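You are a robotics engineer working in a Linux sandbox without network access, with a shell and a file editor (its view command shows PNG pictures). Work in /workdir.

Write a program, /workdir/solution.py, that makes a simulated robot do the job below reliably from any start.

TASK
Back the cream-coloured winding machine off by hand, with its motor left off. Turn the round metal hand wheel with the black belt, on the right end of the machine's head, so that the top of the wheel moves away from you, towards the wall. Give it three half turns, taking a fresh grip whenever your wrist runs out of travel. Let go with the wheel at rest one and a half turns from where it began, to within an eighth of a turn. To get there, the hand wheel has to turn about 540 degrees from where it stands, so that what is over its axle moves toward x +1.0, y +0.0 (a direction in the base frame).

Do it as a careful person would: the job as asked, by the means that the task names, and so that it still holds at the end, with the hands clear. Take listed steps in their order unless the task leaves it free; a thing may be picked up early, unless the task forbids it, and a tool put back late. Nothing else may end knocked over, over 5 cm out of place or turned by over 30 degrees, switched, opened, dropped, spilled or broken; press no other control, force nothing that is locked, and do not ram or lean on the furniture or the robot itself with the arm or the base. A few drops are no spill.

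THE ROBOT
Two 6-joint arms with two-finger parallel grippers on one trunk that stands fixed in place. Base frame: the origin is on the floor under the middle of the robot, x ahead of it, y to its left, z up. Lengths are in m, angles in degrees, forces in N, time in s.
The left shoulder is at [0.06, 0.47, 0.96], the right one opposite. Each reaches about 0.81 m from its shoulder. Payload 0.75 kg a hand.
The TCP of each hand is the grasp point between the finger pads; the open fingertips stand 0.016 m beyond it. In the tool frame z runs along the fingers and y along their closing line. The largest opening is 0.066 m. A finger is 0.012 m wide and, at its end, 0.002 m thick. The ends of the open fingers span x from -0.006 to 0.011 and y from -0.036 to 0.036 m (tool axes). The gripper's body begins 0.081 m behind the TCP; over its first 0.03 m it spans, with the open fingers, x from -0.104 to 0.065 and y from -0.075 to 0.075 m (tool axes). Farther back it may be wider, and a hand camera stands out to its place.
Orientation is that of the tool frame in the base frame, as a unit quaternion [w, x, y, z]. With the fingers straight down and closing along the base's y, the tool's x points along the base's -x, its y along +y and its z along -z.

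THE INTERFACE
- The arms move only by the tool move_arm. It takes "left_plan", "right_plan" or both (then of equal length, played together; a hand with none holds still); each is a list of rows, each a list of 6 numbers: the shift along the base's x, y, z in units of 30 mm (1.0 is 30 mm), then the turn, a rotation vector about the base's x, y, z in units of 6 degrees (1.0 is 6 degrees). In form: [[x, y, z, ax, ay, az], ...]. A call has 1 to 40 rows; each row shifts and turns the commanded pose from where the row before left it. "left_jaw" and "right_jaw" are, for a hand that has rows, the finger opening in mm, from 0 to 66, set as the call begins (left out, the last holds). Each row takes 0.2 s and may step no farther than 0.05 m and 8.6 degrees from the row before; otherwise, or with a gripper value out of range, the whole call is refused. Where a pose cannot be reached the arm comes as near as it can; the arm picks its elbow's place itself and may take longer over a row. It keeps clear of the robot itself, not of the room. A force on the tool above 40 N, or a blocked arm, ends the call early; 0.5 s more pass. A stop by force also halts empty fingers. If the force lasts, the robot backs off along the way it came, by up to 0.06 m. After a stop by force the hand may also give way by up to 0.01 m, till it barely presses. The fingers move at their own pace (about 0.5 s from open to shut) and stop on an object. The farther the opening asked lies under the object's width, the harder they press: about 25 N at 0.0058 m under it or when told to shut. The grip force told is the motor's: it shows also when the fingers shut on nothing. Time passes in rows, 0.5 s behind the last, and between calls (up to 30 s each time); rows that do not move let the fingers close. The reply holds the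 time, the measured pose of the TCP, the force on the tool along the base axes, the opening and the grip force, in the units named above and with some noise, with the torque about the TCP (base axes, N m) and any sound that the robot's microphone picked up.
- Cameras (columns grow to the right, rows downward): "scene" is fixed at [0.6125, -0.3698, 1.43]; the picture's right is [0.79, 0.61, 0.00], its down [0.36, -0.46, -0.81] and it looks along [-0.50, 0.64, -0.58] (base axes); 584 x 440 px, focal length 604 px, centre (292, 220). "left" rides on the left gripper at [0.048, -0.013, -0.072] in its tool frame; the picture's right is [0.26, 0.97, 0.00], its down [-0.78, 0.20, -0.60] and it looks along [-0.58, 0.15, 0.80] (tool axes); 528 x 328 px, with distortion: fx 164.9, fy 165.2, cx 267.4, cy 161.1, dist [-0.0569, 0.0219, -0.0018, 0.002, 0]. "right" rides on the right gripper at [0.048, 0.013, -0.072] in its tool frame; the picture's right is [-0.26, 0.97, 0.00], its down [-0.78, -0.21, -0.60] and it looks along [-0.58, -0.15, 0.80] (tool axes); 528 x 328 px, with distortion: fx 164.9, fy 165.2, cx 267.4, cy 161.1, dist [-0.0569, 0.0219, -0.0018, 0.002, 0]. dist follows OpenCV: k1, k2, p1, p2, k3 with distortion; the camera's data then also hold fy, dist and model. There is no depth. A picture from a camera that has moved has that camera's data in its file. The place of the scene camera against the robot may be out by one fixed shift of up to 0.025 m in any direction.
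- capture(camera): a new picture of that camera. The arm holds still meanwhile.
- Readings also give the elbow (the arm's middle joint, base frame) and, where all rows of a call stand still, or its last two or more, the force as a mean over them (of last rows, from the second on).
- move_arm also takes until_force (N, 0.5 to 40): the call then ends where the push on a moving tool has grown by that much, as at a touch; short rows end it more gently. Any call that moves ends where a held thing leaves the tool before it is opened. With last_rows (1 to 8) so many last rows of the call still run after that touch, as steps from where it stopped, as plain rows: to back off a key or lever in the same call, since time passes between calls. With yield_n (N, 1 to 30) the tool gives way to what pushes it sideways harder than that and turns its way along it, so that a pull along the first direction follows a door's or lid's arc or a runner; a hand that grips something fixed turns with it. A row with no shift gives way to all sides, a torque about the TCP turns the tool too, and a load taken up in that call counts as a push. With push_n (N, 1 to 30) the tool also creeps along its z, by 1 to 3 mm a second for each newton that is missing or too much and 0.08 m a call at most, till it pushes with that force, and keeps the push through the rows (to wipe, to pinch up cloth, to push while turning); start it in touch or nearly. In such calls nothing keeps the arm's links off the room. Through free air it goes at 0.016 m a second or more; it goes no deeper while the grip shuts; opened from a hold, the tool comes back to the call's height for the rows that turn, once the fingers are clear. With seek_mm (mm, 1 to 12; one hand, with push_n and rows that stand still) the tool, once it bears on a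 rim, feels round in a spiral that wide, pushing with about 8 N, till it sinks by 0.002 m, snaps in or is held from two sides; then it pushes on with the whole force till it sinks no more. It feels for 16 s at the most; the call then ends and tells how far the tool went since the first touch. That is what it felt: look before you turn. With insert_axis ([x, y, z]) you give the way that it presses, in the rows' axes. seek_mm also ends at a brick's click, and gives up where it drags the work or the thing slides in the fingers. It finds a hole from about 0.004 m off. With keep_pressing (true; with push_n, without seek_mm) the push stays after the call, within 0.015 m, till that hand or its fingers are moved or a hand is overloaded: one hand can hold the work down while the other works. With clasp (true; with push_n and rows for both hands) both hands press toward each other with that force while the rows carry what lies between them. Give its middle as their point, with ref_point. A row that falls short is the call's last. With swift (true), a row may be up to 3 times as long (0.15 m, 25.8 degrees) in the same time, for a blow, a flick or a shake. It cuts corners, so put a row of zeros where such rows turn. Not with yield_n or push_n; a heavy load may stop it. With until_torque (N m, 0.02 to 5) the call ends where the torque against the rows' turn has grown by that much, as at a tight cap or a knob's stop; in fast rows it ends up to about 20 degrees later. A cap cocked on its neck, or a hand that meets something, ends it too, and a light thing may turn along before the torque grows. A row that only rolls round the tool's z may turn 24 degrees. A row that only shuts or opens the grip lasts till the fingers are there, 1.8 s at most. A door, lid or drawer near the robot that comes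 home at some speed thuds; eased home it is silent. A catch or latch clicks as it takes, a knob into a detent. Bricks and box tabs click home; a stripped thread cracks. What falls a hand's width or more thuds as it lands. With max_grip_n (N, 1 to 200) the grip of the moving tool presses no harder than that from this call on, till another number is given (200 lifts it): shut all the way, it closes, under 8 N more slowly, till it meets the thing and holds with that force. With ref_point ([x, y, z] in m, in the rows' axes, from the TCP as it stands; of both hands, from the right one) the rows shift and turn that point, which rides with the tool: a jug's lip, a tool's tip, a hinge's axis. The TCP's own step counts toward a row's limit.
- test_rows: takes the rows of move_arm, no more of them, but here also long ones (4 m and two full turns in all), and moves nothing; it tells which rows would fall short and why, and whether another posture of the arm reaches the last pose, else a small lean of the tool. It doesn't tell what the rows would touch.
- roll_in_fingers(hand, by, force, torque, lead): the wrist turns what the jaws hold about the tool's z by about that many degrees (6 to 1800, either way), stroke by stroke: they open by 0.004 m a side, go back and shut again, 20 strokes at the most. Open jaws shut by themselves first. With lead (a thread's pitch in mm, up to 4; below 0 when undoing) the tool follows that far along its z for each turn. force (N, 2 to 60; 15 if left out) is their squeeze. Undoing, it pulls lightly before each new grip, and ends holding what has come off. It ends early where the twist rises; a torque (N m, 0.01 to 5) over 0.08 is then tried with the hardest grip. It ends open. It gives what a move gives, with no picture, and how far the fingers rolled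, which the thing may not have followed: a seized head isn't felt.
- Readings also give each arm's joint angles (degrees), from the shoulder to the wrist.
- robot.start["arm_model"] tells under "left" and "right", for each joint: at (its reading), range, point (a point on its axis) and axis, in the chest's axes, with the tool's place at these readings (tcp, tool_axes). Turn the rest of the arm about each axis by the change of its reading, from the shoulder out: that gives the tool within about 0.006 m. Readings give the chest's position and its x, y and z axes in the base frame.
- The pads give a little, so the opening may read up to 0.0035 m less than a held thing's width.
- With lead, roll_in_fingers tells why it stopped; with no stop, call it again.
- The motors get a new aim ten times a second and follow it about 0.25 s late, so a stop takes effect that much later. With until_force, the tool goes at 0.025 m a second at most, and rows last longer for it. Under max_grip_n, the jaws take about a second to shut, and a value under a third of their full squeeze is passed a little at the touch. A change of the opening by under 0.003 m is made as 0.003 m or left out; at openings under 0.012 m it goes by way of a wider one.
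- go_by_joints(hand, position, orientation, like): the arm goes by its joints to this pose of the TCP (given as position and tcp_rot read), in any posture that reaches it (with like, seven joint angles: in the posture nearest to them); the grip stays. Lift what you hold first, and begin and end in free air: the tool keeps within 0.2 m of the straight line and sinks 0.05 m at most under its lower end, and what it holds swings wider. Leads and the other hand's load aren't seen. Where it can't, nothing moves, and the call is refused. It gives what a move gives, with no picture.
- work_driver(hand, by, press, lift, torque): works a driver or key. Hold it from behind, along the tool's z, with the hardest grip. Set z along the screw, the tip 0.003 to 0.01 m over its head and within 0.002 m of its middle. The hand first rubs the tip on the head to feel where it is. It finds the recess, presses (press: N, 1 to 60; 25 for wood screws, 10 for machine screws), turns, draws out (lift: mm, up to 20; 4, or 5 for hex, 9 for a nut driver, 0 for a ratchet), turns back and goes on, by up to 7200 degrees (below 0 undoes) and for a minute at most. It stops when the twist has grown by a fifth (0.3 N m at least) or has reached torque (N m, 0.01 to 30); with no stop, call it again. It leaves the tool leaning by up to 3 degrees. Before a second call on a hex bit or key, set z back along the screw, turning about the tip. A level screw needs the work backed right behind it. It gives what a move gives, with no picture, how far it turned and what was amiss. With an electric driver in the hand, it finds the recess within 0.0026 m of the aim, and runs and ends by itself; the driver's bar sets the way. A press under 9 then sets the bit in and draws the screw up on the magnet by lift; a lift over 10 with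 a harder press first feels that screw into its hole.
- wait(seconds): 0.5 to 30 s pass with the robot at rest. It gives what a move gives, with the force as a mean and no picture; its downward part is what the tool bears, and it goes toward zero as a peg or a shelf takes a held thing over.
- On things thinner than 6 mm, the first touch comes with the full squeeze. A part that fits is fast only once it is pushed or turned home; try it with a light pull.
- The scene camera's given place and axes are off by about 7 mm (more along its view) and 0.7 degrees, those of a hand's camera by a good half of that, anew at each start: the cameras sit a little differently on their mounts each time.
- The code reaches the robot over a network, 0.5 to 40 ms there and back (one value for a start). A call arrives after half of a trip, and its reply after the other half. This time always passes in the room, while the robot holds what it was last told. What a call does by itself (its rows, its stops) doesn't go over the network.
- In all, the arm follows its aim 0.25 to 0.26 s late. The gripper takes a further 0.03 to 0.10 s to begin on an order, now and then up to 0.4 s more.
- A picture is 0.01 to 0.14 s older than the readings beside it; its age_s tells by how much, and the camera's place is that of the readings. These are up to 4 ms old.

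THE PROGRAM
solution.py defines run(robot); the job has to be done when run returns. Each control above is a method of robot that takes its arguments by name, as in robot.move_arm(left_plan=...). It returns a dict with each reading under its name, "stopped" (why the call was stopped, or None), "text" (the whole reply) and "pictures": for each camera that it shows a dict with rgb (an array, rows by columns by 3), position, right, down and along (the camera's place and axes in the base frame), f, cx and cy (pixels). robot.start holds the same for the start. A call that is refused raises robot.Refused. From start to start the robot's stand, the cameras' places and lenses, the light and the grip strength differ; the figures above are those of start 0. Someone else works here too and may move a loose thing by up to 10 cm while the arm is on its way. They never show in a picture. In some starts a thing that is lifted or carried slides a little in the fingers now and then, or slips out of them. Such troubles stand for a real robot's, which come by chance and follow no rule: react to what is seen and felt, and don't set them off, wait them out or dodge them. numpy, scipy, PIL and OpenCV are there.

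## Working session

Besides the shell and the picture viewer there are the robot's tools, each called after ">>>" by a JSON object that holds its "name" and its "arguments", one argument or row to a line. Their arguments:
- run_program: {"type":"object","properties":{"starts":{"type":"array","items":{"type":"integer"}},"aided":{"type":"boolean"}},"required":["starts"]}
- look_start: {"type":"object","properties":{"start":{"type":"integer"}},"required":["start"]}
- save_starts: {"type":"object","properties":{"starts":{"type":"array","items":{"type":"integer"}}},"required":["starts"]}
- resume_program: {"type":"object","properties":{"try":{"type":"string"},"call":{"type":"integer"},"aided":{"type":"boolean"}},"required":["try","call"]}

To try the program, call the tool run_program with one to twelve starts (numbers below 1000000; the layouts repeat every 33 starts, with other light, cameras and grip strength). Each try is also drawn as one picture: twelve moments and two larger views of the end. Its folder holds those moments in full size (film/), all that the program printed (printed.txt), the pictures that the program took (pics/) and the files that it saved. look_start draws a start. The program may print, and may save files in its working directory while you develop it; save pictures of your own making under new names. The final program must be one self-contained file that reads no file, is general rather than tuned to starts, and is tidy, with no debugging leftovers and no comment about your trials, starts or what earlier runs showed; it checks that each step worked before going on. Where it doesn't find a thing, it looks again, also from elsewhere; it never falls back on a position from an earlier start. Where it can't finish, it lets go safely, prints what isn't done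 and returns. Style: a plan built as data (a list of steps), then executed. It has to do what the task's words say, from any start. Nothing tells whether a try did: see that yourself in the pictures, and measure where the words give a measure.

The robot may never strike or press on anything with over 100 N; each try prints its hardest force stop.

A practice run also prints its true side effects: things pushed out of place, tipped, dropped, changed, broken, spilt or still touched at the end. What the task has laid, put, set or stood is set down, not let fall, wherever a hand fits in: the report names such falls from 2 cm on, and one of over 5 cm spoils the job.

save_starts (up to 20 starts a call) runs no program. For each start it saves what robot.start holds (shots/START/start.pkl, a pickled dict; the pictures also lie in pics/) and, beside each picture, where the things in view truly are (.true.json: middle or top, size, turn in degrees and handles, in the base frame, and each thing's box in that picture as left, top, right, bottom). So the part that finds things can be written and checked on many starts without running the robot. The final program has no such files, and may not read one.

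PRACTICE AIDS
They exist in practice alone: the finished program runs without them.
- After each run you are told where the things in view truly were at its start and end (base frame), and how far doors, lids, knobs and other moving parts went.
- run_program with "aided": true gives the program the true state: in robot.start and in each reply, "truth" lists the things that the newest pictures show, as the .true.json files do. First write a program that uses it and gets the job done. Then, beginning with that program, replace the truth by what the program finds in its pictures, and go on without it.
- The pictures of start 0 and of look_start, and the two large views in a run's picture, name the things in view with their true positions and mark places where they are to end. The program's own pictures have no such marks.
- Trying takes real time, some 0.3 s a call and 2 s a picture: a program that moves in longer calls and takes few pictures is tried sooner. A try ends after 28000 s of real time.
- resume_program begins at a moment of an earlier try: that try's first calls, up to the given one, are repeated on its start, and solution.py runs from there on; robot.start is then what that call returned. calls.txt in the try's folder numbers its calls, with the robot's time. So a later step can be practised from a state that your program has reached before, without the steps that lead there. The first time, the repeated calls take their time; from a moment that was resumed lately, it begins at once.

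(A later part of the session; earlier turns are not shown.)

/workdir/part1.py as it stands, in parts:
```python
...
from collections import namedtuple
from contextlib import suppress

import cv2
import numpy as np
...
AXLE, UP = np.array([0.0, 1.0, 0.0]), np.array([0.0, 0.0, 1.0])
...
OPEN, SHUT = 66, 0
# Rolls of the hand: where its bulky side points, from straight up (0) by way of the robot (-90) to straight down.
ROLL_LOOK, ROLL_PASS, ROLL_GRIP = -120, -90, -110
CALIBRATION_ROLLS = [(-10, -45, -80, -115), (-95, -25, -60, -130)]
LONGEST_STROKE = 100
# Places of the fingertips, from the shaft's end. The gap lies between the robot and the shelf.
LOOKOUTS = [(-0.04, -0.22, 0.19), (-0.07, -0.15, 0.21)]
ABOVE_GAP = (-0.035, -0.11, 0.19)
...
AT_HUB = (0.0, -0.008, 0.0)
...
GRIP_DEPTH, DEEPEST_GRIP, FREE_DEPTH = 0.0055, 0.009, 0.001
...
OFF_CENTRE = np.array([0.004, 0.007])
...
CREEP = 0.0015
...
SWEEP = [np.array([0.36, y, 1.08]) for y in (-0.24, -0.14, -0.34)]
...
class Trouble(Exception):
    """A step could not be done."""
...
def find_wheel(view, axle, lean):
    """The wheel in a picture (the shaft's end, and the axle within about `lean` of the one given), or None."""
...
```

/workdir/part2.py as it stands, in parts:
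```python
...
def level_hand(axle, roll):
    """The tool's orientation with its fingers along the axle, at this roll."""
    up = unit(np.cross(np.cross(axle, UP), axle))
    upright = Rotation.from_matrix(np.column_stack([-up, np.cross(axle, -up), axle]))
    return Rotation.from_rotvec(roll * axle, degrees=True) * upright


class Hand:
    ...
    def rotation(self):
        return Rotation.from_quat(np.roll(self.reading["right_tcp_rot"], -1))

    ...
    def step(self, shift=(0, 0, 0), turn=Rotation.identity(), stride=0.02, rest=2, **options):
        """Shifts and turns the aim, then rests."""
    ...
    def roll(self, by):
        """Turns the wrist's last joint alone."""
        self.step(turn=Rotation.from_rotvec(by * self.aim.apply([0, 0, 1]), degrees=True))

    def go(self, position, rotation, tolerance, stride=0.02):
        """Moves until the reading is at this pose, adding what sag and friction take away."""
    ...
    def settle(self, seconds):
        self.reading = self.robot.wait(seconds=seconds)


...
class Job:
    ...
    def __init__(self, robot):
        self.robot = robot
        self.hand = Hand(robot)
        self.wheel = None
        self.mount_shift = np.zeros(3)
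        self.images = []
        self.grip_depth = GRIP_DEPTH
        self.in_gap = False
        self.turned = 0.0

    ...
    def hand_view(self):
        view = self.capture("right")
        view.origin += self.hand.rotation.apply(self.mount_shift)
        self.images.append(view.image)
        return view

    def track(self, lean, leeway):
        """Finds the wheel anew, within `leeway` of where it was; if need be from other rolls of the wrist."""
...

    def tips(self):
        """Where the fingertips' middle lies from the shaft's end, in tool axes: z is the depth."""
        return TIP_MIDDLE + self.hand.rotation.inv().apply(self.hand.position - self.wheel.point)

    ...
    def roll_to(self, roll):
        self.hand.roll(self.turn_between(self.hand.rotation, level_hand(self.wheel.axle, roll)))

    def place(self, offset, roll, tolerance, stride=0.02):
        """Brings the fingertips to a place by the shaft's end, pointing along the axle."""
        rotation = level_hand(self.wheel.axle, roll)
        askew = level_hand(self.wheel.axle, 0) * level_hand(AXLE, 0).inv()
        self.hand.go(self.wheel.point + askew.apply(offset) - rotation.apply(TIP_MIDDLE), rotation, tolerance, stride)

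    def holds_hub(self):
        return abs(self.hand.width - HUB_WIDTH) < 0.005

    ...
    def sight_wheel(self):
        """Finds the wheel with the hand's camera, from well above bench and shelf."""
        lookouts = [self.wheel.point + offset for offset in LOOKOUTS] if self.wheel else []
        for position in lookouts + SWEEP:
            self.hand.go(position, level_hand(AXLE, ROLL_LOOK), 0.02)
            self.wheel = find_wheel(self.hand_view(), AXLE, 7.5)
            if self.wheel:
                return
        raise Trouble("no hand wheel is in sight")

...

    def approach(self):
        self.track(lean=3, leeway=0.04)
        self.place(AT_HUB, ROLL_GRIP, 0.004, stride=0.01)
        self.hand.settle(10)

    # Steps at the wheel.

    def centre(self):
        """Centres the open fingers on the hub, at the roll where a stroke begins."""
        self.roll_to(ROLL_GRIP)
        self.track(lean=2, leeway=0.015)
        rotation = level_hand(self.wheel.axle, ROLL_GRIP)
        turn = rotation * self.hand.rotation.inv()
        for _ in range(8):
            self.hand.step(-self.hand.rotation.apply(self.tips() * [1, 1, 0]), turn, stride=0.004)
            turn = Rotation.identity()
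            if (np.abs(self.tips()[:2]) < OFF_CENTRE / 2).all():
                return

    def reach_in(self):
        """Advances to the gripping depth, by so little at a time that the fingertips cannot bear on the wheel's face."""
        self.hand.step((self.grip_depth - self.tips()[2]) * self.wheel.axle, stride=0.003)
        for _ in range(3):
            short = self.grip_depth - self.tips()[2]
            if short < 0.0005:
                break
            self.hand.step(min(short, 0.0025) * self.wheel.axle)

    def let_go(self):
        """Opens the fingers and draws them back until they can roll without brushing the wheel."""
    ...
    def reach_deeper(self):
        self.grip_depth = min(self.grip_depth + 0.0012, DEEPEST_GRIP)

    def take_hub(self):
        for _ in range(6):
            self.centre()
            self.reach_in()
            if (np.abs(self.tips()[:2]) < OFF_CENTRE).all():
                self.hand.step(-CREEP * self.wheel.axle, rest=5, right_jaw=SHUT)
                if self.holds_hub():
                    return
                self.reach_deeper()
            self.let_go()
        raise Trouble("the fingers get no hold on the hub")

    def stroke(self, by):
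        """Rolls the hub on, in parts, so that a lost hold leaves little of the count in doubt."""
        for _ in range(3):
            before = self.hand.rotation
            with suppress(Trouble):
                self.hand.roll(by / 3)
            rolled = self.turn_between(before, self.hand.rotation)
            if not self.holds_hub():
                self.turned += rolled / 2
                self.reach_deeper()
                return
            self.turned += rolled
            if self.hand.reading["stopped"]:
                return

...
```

View /workdir/m104.png

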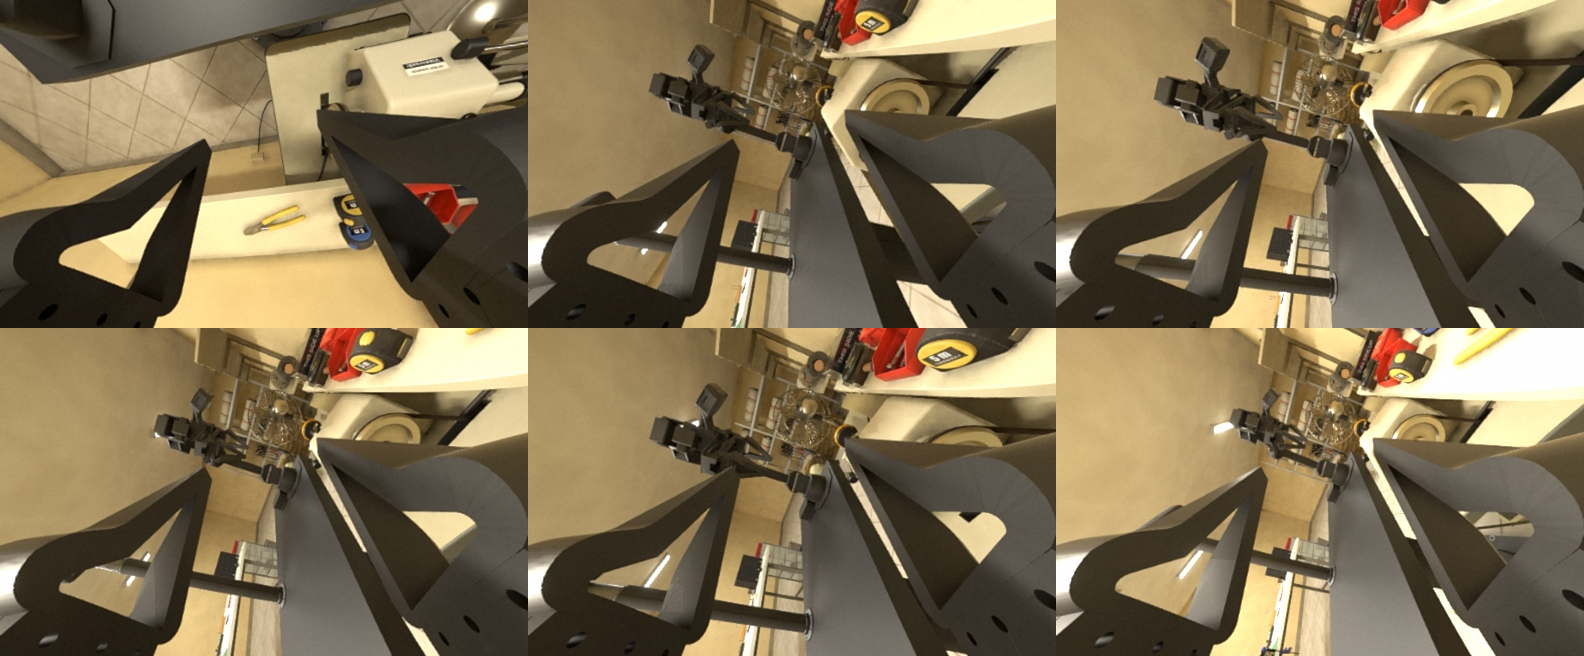

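```bash
cd /workdir && python3 - <<'EOF'
import glob
from PIL import Image
fs=sorted(glob.glob('runs/008_start24/pics/*right.png'))[1:4]+[sorted(glob.glob(f'runs/010_start{s}/pics/*right.png'))[1] for s in (100,101,103,107,108,111)]
W=Image.new('RGB',(528*3,328*3))
for i,f in enumerate(fs): W.paste(Image.open(f),(528*(i%3),328*(i//3)))
W.save('/workdir/m105.png')
EOF
cut -c1-170 runs/010_start111/dbg.txt | grep -v -e stroke -e TRUE | sed -n '30,120p'
```

```text
centre       65.6  [0.3927, 0.0216, 0.833] [-54.5, -69.6, -83.1] [-1.2, -0.4, -4.3] 0.066 0.1 tips [-1.9  3.6 -2.2] turned 89.9
centre       66.9  [0.3931, 0.0212, 0.833] [-54.7, -69.5, -82.7] [-1.2, 0.3, -6.0] 0.066 0.1 tips [-1.6  3.8 -2.6] turned 89.9
centre       68.3  [0.3935, 0.0211, 0.833] [-54.8, -69.3, -82.4] [3.7, 4.1, -11.0] 0.066 0.0 tips [-1.2  4.  -2.7] turned 89.9
centre       69.6  [0.3947, 0.022, 0.8385] [-54.8, -69.0, -82.1] [10.2, 8.6, -12.9] 0.066 0.2 tips [ 1.8 -0.8 -1.8] turned 89.9
reach_in     71.1  [0.3947, 0.026, 0.8404] [-54.8, -68.3, -81.6] [-4.7, -5.5, -2.8] 0.066 0.1 tips [ 2.4 -2.5  2.2] turned 89.9
reach_in     72.3  [0.3954, 0.0298, 0.8433] [-54.6, -68.0, -81.5] [-4.8, -7.1, -1.5] 0.066 0.1 tips [ 4.1 -5.1  6. ] turned 89.9
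let_go       73.8  [0.3956, 0.0302, 0.8438] [-54.6, -68.0, -81.5] [-4.2, -6.0, -1.2] 0.066 0.1 tips [ 4.5 -5.5  6.5] turned 89.9
let_go       75.2  [0.3958, 0.0264, 0.8418] [-54.7, -68.3, -81.6] [8.8, 9.3, -8.6] 0.066 0.1 tips [ 4.  -3.5  2.6] turned 89.9
let_go       76.3  [0.3951, 0.0228, 0.839] [-54.9, -68.6, -81.8] [9.8, 10.1, -11.8] 0.066 0.1 tips [ 2.4 -1.1 -1. ] turned 89.9
roll_to      77.4  [0.3943, 0.022, 0.8387] [-55.0, -68.7, -82.5] [8.0, 8.4, -11.3] 0.066 0.1 tips [ 1.4 -1.  -1.8] turned 89.9
   SEE (array([0.3936, 0.0431, 0.8378]), array([-0.0108,  0.9999,  0.0068]), 0.73)
centre       78.8  [0.3954, 0.0213, 0.8401] [-54.1, -69.1, -83.8] [11.1, 8.5, -9.4] 0.066 0.0 tips [ 3.5 -1.7 -2.8] turned 89.9
centre       80.0  [0.3936, 0.0215, 0.8402] [-53.8, -69.3, -84.4] [9.4, 7.7, -7.1] 0.066 0.0 tips [ 1.9 -2.5 -2.6] turned 89.9
reach_in     81.5  [0.3914, 0.0273, 0.8429] [-53.4, -68.9, -84.3] [-6.1, -7.5, 2.3] 0.066 0.1 tips [ 0.8 -5.8  3.3] turned 89.9
reach_in     82.7  [0.3915, 0.0296, 0.8445] [-53.2, -68.7, -84.1] [-6.6, -8.1, 0.9] 0.066 0.1 tips [ 1.4 -7.3  5.6] turned 89.9
let_go       84.2  [0.3916, 0.03, 0.8449] [-53.2, -68.7, -84.1] [-5.4, -6.8, 1.9] 0.066 0.1 tips [ 1.7 -7.6  6.1] turned 89.9
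let_go       85.5  [0.3916, 0.027, 0.8432] [-53.3, -69.0, -84.2] [6.6, 9.3, -6.6] 0.066 0.1 tips [ 1.1 -6.1  3. ] turned 89.9
let_go       86.7  [0.3918, 0.0234, 0.8414] [-53.5, -69.4, -84.4] [7.4, 8.7, -7.6] 0.066 0.0 tips [ 0.6 -4.3 -0.6] turned 89.9
roll_to      87.8  [0.3919, 0.0227, 0.8417] [-53.6, -69.6, -83.9] [6.4, 9.0, -6.9] 0.066 0.0 tips [ 0.7 -4.6 -1.3] turned 89.9
   SEE (array([0.3938, 0.043 , 0.8376]), array([-0.0117,  0.9999,  0.008 ]), 0.7)
centre       89.4  [0.3917, 0.0218, 0.8409] [-54.2, -69.5, -83.2] [-7.9, -3.6, 1.7] 0.066 0.0 tips [-0.1 -4.1 -2.1] turned 89.9
centre       90.8  [0.394, 0.0231, 0.8438] [-54.3, -69.5, -83.1] [-10.9, -8.3, 7.9] 0.066 0.1 tips [ 3.2 -6.2 -0.8] turned 89.9
centre       92.1  [0.3934, 0.0226, 0.8387] [-54.2, -69.7, -83.4] [-9.8, -8.3, 8.7] 0.066 0.1 tips [ 0.8 -1.6 -1.4] turned 89.9
reach_in     93.7  [0.3944, 0.0282, 0.8395] [-53.9, -69.4, -83.3] [-9.0, -10.3, 8.0] 0.066 0.0 tips [ 2.1 -2.   4.3] turned 89.9
reach_in     94.8  [0.3944, 0.0297, 0.8391] [-53.9, -69.2, -83.2] [-10.0, -11.4, 8.6] 0.066 0.0 tips [ 2.  -1.5  5.7] turned 89.9
take_hub     96.5  [0.3948, 0.0294, 0.8378] [-53.8, -69.2, -83.1] [-1.0, 0.2, 4.5] 0.0322 26.8 tips [ 1.9 -0.2  5.4] turned 89.9
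let_go       105.1  [0.3945, 0.0297, 0.8374] [-53.7, -69.2, 6.7] [-5.2, -4.5, 3.4] 0.066 0.1 tips [ 1.1 -0.5  5.7] turned 179.8
let_go       106.5  [0.3945, 0.0251, 0.8348] [-54.0, -69.8, 6.7] [5.6, 6.7, -2.3] 0.066 0.0 tips [3.5 0.4 1.1] turned 179.8
roll_to      110.6  [0.3928, 0.0237, 0.8329] [-54.4, -69.8, -83.1] [-2.1, 0.5, 1.8] 0.066 0.1 tips [-1.8  3.7 -0.3] turned 179.8
   SEE (array([0.3937, 0.0427, 0.8375]), array([-0.013 ,  0.9999,  0.0085]), 0.72)
centre       112.2  [0.3936, 0.0231, 0.8315] [-54.2, -69.6, -83.7] [8.2, 6.6, -8.2] 0.066 0.1 tips [-1.4  5.4 -0.7] turned 179.8
centre       113.5  [0.3922, 0.0215, 0.8289] [-54.2, -69.4, -83.4] [8.8, 8.5, -13.5] 0.066 0.0 tips [-3.5  7.5 -2.2] turned 179.8
centre       115.1  [0.393, 0.0223, 0.8374] [-54.5, -68.9, -82.7] [10.3, 8.6, -13.1] 0.066 0.1 tips [ 0.1 -0.2 -1.4] turned 179.8
reach_in     116.6  [0.3926, 0.0258, 0.8376] [-54.4, -68.1, -82.1] [-2.7, -4.2, -5.1] 0.066 0.1 tips [-0.3 -0.4  2.1] turned 179.8
reach_in     117.8  [0.3933, 0.0284, 0.8402] [-54.4, -67.9, -82.0] [-5.0, -5.4, -2.6] 0.066 0.2 tips [ 1.3 -2.7  4.7] turned 179.8
reach_in     118.9  [0.393, 0.029, 0.8406] [-54.3, -67.8, -81.9] [-3.9, -5.0, -3.0] 0.066 0.2 tips [ 1.2 -3.1  5.3] turned 179.8
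take_hub     120.6  [0.3942, 0.0289, 0.8383] [-54.4, -67.3, -82.0] [5.7, 4.3, -2.6] 0.0322 26.8 tips [ 1.6 -0.5  5.2] turned 179.8
let_go       128.8  [0.3943, 0.0294, 0.8412] [-53.9, -67.8, 7.7] [-3.6, -3.8, -1.0] 0.066 0.0 tips [-2.3 -1.7  5.7] turned 269.3
let_go       130.1  [0.3939, 0.0271, 0.8409] [-53.9, -68.4, 7.7] [9.8, 9.6, -9.8] 0.066 0.1 tips [-2.3 -1.2  3.4] turned 269.3
let_go       131.3  [0.3941, 0.0233, 0.8391] [-54.1, -68.7, 7.5] [9.9, 11.0, -10.7] 0.066 0.0 tips [-0.5 -0.8 -0.4] turned 269.3
roll_to      135.4  [0.3928, 0.0205, 0.8375] [-54.8, -68.7, -82.8] [1.1, 2.1, -8.0] 0.066 0.1 tips [-0.2 -0.3 -3.2] turned 269.3
   SEE (array([0.3936, 0.0429, 0.8375]), array([-0.0113,  0.9999,  0.0099]), 0.71)
centre       136.8  [0.3928, 0.0205, 0.8408] [-54.5, -69.5, -84.0] [3.5, 2.7, -5.8] 0.066 0.0 tips [ 1.2 -3.7 -3.3] turned 269.3
centre       138.0  [0.3929, 0.0208, 0.842] [-54.5, -69.7, -84.2] [-6.5, -4.6, 2.6] 0.066 0.1 tips [ 1.8 -4.9 -3. ] turned 269.3
centre       139.3  [0.3946, 0.0223, 0.8455] [-54.4, -69.9, -84.5] [-10.0, -8.3, 8.8] 0.066 0.1 tips [ 4.8 -7.6 -1.4] turned 269.3
centre       140.9  [0.3939, 0.0214, 0.8372] [-54.0, -70.4, -85.3] [-9.0, -8.3, 9.8] 0.066 0.1 tips [ 1.2 -0.2 -2.5] turned 269.3
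reach_in     142.4  [0.394, 0.0287, 0.8382] [-53.5, -70.0, -85.2] [-9.7, -10.0, 7.7] 0.066 0.1 tips [ 1.6 -1.   4.9] turned 269.3
reach_in     143.6  [0.3941, 0.0289, 0.8383] [-53.5, -70.0, -85.2] [-7.9, -10.5, 8.6] 0.066 0.0 tips [ 1.8 -1.   5.1] turned 269.3
take_hub     145.3  [0.3944, 0.0288, 0.8374] [-53.5, -69.9, -85.1] [-5.7, -7.4, 7.5] 0.0322 27.1 tips [ 1.7 -0.1  4.9] turned 269.3
let_go       153.9  [0.3945, 0.0287, 0.8376] [-53.2, -70.1, 5.0] [-5.2, -2.7, 3.9] 0.066 0.1 tips [ 0.7 -0.9  4.8] turned 359.6
let_go       155.2  [0.3928, 0.0254, 0.8324] [-52.9, -70.2, 4.9] [6.5, 7.3, -1.8] 0.066 0.2 tips [5.  2.5 1.4] turned 359.6
roll_to      159.2  [0.3921, 0.024, 0.832] [-53.6, -70.4, -84.0] [-3.0, -1.5, 1.2] 0.066 0.1 tips [-2.3  4.2  0. ] turned 359.6
   SEE (array([0.3936, 0.0427, 0.8377]), array([-0.0124,  0.9999,  0.0103]), 0.73)
centre       160.9  [0.3927, 0.0227, 0.8287] [-54.1, -69.8, -83.6] [9.7, 7.0, -10.1] 0.066 0.2 tips [-3.1  7.9 -1.1] turned 359.6
centre       162.4  [0.3933, 0.0227, 0.8329] [-54.2, -69.3, -83.0] [9.8, 8.4, -14.1] 0.066 0.1 tips [-1.   4.3 -1. ] turned 359.6
centre       163.8  [0.3938, 0.0228, 0.8378] [-54.2, -69.0, -82.7] [12.0, 8.6, -13.5] 0.066 0.1 tips [ 1.1 -0.1 -0.9] turned 359.6
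reach_in     165.3  [0.3921, 0.0261, 0.8378] [-54.1, -68.4, -82.4] [-4.9, -5.1, -4.6] 0.066 0.0 tips [-0.5 -0.6  2.4] turned 359.6
reach_in     166.4  [0.3915, 0.0291, 0.8394] [-53.9, -68.1, -82.3] [-4.5, -4.4, -3.1] 0.066 0.1 tips [-0.5 -2.4  5.4] turned 359.6
take_hub     168.2  [0.3923, 0.029, 0.8375] [-54.0, -67.7, -82.1] [2.5, 3.1, -4.0] 0.0322 26.8 tips [-0.4 -0.2  5.3] turned 359.6
let_go       176.6  [0.3934, 0.0288, 0.8404] [-54.0, -68.0, 8.1] [6.8, 6.2, -6.7] 0.066 0.0 tips [-1.7 -0.6  5.1] turned 449.4
let_go       177.9  [0.3928, 0.0263, 0.8393] [-54.1, -68.4, 7.9] [9.5, 10.1, -10.1] 0.066 0.0 tips [-0.8  0.3  2.6] turned 449.4
let_go       179.0  [0.3925, 0.0224, 0.8369] [-54.2, -68.7, 7.7] [11.1, 10.7, -12.7] 0.066 0.1 tips [ 1.4  1.4 -1.3] turned 449.4
roll_to      183.2  [0.3916, 0.021, 0.8375] [-54.9, -68.8, -82.8] [1.2, 2.8, -8.2] 0.066 0.1 tips [-1.3 -0.5 -2.7] turned 449.4
   SEE (array([0.3935, 0.0428, 0.8377]), array([-0.0112,  0.9999,  0.0071]), 0.7)
centre       184.6  [0.393, 0.0209, 0.8394] [-54.4, -69.0, -83.6] [0.0, 1.7, -5.2] 0.066 0.0 tips [ 1.  -2.  -2.8] turned 449.4
reach_in     186.2  [0.3953, 0.0285, 0.8476] [-54.0, -68.8, -83.6] [-8.0, -8.5, 4.0] 0.066 0.1 tips [ 6.2 -8.9  4.9] turned 449.4
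reach_in     187.3  [0.3954, 0.0287, 0.8479] [-54.0, -68.8, -83.6] [-6.8, -8.8, 1.7] 0.066 0.1 tips [ 6.4 -9.2  5.1] turned 449.4
let_go       188.8  [0.3954, 0.0292, 0.8482] [-54.0, -68.8, -83.6] [-6.7, -7.0, 1.6] 0.066 0.0 tips [ 6.5 -9.5  5.6] turned 449.4
let_go       190.2  [0.3959, 0.0262, 0.8465] [-54.1, -69.0, -83.6] [7.8, 8.6, -4.6] 0.066 0.0 tips [ 6.4 -7.7  2.6] turned 449.4
let_go       191.3  [0.3955, 0.0236, 0.8448] [-54.2, -69.3, -83.7] [6.9, 8.5, -5.9] 0.066 0.2 tips [ 5.3 -6.3 -0.1] turned 449.4
roll_to      192.4  [0.395, 0.0234, 0.8453] [-54.2, -69.5, -83.3] [6.4, 5.7, -5.3] 0.066 0.1 tips [ 5.  -7.1 -0.2] turned 449.4
   SEE (array([0.3936, 0.043 , 0.8375]), array([-0.0136,  0.9998,  0.0126]), 0.66)
centre       194.4  [0.3949, 0.0226, 0.8455] [-54.3, -69.8, -83.2] [4.8, 4.3, 0.5] 0.066 0.0 tips [ 5.  -7.6 -1.2] turned 449.4
centre       195.9  [0.3938, 0.0214, 0.8403] [-53.9, -70.2, -84.2] [-0.6, -0.6, 5.4] 0.066 0.1 tips [ 2.1 -3.2 -2.5] turned 449.4
centre       197.1  [0.3929, 0.0213, 0.8366] [-53.6, -70.5, -84.7] [0.3, -0.6, 4.8] 0.066 0.1 tips [-0.  -0.  -2.7] turned 449.4
reach_in     198.6  [0.3915, 0.028, 0.8348] [-53.3, -70.0, -84.3] [-10.4, -11.3, 8.8] 0.066 0.1 tips [-2.   1.3  4. ] turned 449.4
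reach_in     199.7  [0.3903, 0.0296, 0.8348] [-53.0, -69.8, -84.3] [-10.0, -10.5, 8.3] 0.066 0.1 tips [-3.1  0.9  5.6] turned 449.4
take_hub     201.5  [0.3904, 0.0298, 0.8359] [-53.1, -70.0, -84.3] [-5.1, -8.2, 8.1] 0.0325 26.9 tips [-2.6 -0.1  5.8] turned 449.4
let_go       210.5  [0.3926, 0.0295, 0.8414] [-52.7, -70.8, 6.1] [-0.6, 0.8, 1.9] 0.066 0.0 tips [-3.7 -0.5  5.8] turned 539.6
let_go       211.8  [0.3899, 0.0261, 0.8344] [-53.0, -70.5, 6.0] [5.0, 4.4, -0.5] 0.066 0.1 tips [2.1 4.6 2.1] turned 539.6
let_go       213.0  [0.3905, 0.0236, 0.8321] [-53.0, -70.5, 5.8] [4.6, 5.5, -0.7] 0.066 0.1 tips [ 4.5  4.7 -0.5] turned 539.6
withdraw     214.5  [0.3904, 0.0233, 0.8317] [-53.0, -70.5, 5.8] [3.4, 4.7, -0.7] 0.066 0.1 tips [ 4.8  4.9 -0.8] turned 539.6
withdraw     216.6  [0.3894, -0.0191, 0.8291] [-56.0, -74.1, 4.3] [10.1, 9.0, -12.8] 0.066 0.0 tips [  7.1   6.6 -43.1] turned 539.6
roll_to      220.0  [0.3881, -0.0196, 0.8296] [-56.7, -74.2, -67.0] [7.8, 6.3, -12.3] 0.066 0.0 tips [ -5.4   7.5 -43.5] turned 539.6
place        221.7  [0.3763, -0.0845, 0.8611] [-61.4, -80.2, -70.7] [9.2, 8.3, -11.6] 0.066 0.1 tips [ -16.8  -27.  -107.7] turned 539.6
place        224.5  [0.3648, -0.0884, 1.0273] [-67.7, -69.5, -48.4] [7.3, 3.2, -8.0] 0.066 0.1 tips [ -28.2 -191.8 -109.3] turned 539.6
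```

View /workdir/m105.png

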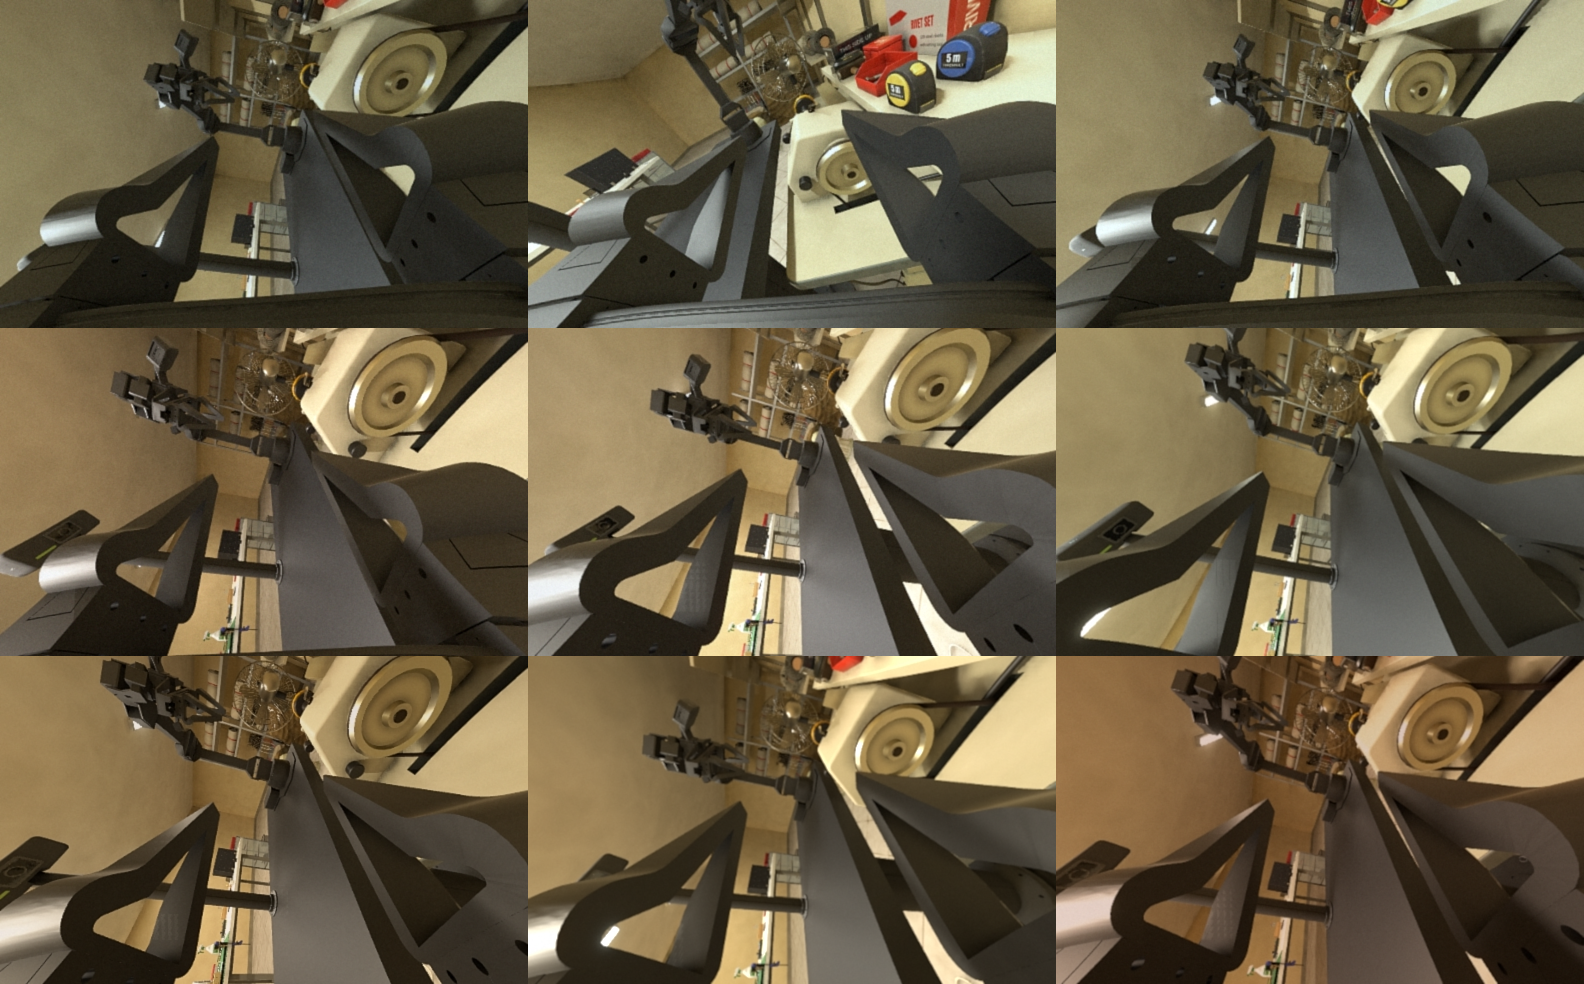

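```bash
cd /workdir && for s in 100 101 102 103 104 105 106 107 108 109 110 111; do echo $s $(grep SEE runs/010_start$s/dbg.txt | sed -n '1p;2p;3p;6p' | sed 's/array//g; s/SEE//; s/[()]//g' | tr -s ' '); done
python3 - <<'EOF'
s=open('/workdir/part1.py').read()
s=s.replace('''ROLL_LOOK, ROLL_PASS, ROLL_GRIP = -120, -90, -110
''','''ROLL_PASS, ROLL_GRIP = -90, -110
LOOKOUT_ROLLS = (-115, -98, -132, -180)
''')
s=s.replace("LOOKOUTS = [(-0.04, -0.22, 0.19), (-0.07, -0.15, 0.21)]","LOOKOUTS = [(-0.04, -0.22, 0.2), (-0.06, -0.16, 0.22)]")
open('/workdir/part1.py','w').write(s)
s=open('/workdir/part2.py').read()
s=s.replace('''        for position in lookouts + SWEEP:
            self.hand.go(position, level_hand(AXLE, ROLL_LOOK), 0.02)
''','''        for position, roll in product(lookouts + SWEEP, LOOKOUT_ROLLS):
            self.hand.go(position, level_hand(AXLE, roll), 0.02)
''')
s=s.replace('''        """Finds the wheel with the hand's camera, from well above bench and shelf."""''','''        """Finds the wheel with the hand's camera, from well above the shelf. At any one roll a finger may hide it."""''')
a=s.index('    def approach(self):'); b=s.index('    def reach_in(self):')
s=s[:a]+'''    def approach(self):
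        self.track(lean=3, leeway=0.04)
        self.place(AT_HUB, ROLL_GRIP, 0.004, stride=0.01)
        self.hand.settle(10)
        self.track(lean=2, leeway=0.015)
        self.place(AT_HUB, ROLL_GRIP, 0.004, stride=0.01)

    # Steps at the wheel.

'''+s[b:]
a=s.index('    def take_hub(self):'); b=s.index('    def stroke(self, by):')
s=s[:a]+'''    def take_hub(self):
        """Seats the open fingers round the hub and shuts them. Each seating makes up for what the last one was off."""
        for _ in range(7):
            self.hand.step(self.correction, stride=0.004)
            self.roll_to(ROLL_GRIP)
            self.track(lean=2, leeway=0.015)
            if (np.abs(self.tips()[:2]) > 2 * OFF_CENTRE).any():
                self.place(AT_HUB, ROLL_GRIP, 0.004, stride=0.01)
            self.reach_in()
            self.correction = -0.6 * self.hand.rotation.apply(self.tips() * [1, 1, 0])
            if (np.abs(self.tips()[:2]) < OFF_CENTRE).all():
                self.hand.step(-CREEP * self.wheel.axle, rest=5, right_jaw=SHUT)
                if self.holds_hub():
                    return
                self.reach_deeper()
            self.let_go()
        raise Trouble("the fingers get no hold on the hub")

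'''+s[b:]
s=s.replace("        self.grip_depth = GRIP_DEPTH\n","        self.grip_depth = GRIP_DEPTH\n        self.correction = np.zeros(3)\n")
s=s.replace('''            self.roll_to(ROLL_GRIP)
            self.track(lean=2, leeway=0.015)
            if (np''','''            self.track(lean=2, leeway=0.015, roll=ROLL_GRIP)
            if (np''') if False else s
open('/workdir/part2.py','w').write(s)
s=open('/workdir/part1.py').read()
s=s.replace("from contextlib import suppress\n","from contextlib import suppress\nfrom itertools import product\n")
open('/workdir/part1.py','w').write(s)
EOF
sed -n '/def track/,/lost the wheel/p' /workdir/part2.py
```

```text
100 [0.3824, 0.0122, 0.8443], [-0.0039, 0.9999, 0.0117], 0.86 [0.4085, 0. , 0.8525], [0.0343, 0.9987, 0.0377], 0.92 [ 0.408 , -0.0078, 0.8503], [0.0441, 0.9986, 0.0282], 0.75 [ 0.4102, -0.0152, 0.8409], [0.038 , 0.9988, 0.0294], 0.76
101 [ 0.4397, -0.0049, 0.843 ], [ 0.0066, 1. , -0.0043], 0.89 [ 0.4709, -0.0135, 0.8377], [0.0494, 0.9987, 0.012 ], 0.9 [ 0.4689, -0.0157, 0.8332], [0.0499, 0.9988, 0.0014], 0.82 [ 0.4635, -0.0128, 0.8356], [0.0461, 0.9989, 0.0044], 0.72
102 [ 0.4377, -0.0544, 0.8469], [0.006 , 0.9999, 0.0127], 0.78 [ 0.476 , -0.061 , 0.8472], [0.065 , 0.9975, 0.026 ], 0.9 [ 0.4746, -0.0659, 0.84 ], [0.0714, 0.9974, 0.0075], 0.82 [ 0.4682, -0.0675, 0.8387], [0.0675, 0.9976, 0.0119], 0.74
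103 [0.3936, 0.0235, 0.8455], [-0.0115, 0.9999, 0.0044], 0.77 [0.428 , 0.0252, 0.8265], [ 0.0507, 0.9985, -0.0198], 0.92 [0.4245, 0.0282, 0.8251], [ 0.0354, 0.9988, -0.0351], 0.76 [0.4178, 0.0382, 0.8292], [ 0.0329, 0.9991, -0.0284], 0.7
104 [ 0.4038, -0.0034, 0.839 ], [-0.0067, 1. , -0.0027], 0.85 None None None
105 [ 0.4326, -0.0056, 0.8287], [-0.0027, 1. , -0.0003], 0.87 [ 0.448 , -0.0133, 0.8212], [-0.0102, 0.999 , -0.044 ], 0.9 [ 0.4448, -0.0088, 0.8276], [-0.0269, 0.9989, -0.0392], 0.78 [ 0.4484, -0.0064, 0.8261], [-0.0257, 0.9989, -0.0393], 0.77
106 [ 0.4635, -0.0544, 0.8365], [-0.0005, 1. , 0.0001], 0.74 [ 0.4552, -0.0588, 0.8346], [ 0.0122, 0.9999, -0.0046], 0.91 [ 0.4505, -0.0586, 0.8352], [ 0.0053, 1. , -0.0066], 0.82 [ 0.4505, -0.059 , 0.8345], [ 0.0052, 1. , -0.0084], 0.74
107 [0.3942, 0.0466, 0.8363], [ 0.0091, 1. , -0.0007], 0.86 [0.4298, 0.0356, 0.8551], [0.0722, 0.9959, 0.0552], 0.89 [0.429 , 0.0278, 0.8456], [0.0934, 0.9951, 0.0334], 0.79 [0.4227, 0.032 , 0.8438], [0.0796, 0.996 , 0.0417], 0.72
108 [ 0.428 , -0.0109, 0.8359], [0.0071, 1. , 0.0022], 0.89 [ 0.3988, -0.0077, 0.8484], [-0.0094, 0.9995, 0.0312], 0.79 [ 0.3984, -0.0147, 0.8467], [0.0102, 0.9994, 0.0327], 0.75 [ 0.395 , -0.0104, 0.8438], [0.0035, 0.9994, 0.0356], 0.71
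109 [ 0.4367, -0.0095, 0.829 ], [ 0.0015, 1. , -0.0096], 0.8 [0.4305, 0.002 , 0.842 ], [-0.0152, 0.9998, 0.0141], 0.87 [ 0.4352, -0.0029, 0.8455], [-0.0103, 0.9998, 0.0186], 0.74 [ 0.439 , -0.0073, 0.8378], [-0.0233, 0.9996, 0.0184], 0.76
110 [ 0.4524, -0.0606, 0.8497], [-0.0161, 0.9998, 0.0102], 0.84 [ 0.446 , -0.0532, 0.8578], [0.0165, 0.9978, 0.0646], 0.93 [ 0.4535, -0.0659, 0.8501], [0.0459, 0.9971, 0.0607], 0.76 [ 0.4511, -0.0651, 0.847 ], [0.0302, 0.9975, 0.0636], 0.75
111 [0.3785, 0.036 , 0.8327], [-0.0079, 0.9999, -0.0117], 0.8 [0.3893, 0.0449, 0.836 ], [-0.0053, 1. , -0.0048], 0.87 [0.3938, 0.042 , 0.8392], [0.0002, 1. , 0.0011], 0.71 [0.3936, 0.0426, 0.8378], [-0.0108, 0.9999, 0.0115], 0.71
    def track(self, lean, leeway):
        """Finds the wheel anew, within `leeway` of where it was; if need be from other rolls of the wrist."""
        for other_roll in (None, -70, -100, -40):
            if other_roll:
                self.roll_to(other_roll)
            wheel = find_wheel(self.hand_view(), self.wheel.axle, lean)
            if wheel and np.linalg.norm(wheel.point - self.wheel.point) < leeway:
                self.wheel = wheel
                return
        raise Trouble("the hand's camera has lost the wheel")
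```

```bash
cd /workdir && python3 - <<'EOF'
s=open('part2.py').read()
a=s.index('    def track(self'); b=s.index('    def tips(self):')
s=s[:a]+'''    def track(self, lean, leeway):
        """Finds the wheel anew, within `leeway` of where it was; if need be from other rolls of the wrist."""
        for aside in (0, 25, -20, 10):
            if aside:
                self.hand.roll(aside)
            wheel = find_wheel(self.hand_view(), self.wheel.axle, lean)
            if aside:
                self.hand.roll(-aside)
            if wheel and np.linalg.norm(wheel.point - self.wheel.point) < leeway:
                self.wheel = wheel
                return
        raise Trouble("the hand's camera has lost the wheel")

'''+s[b:]
open('part2.py','w').write(s)
EOF
cat part1.py part2.py dbg.py > solution.py && python3 -c "import solution"
```

```text
(no output)
```

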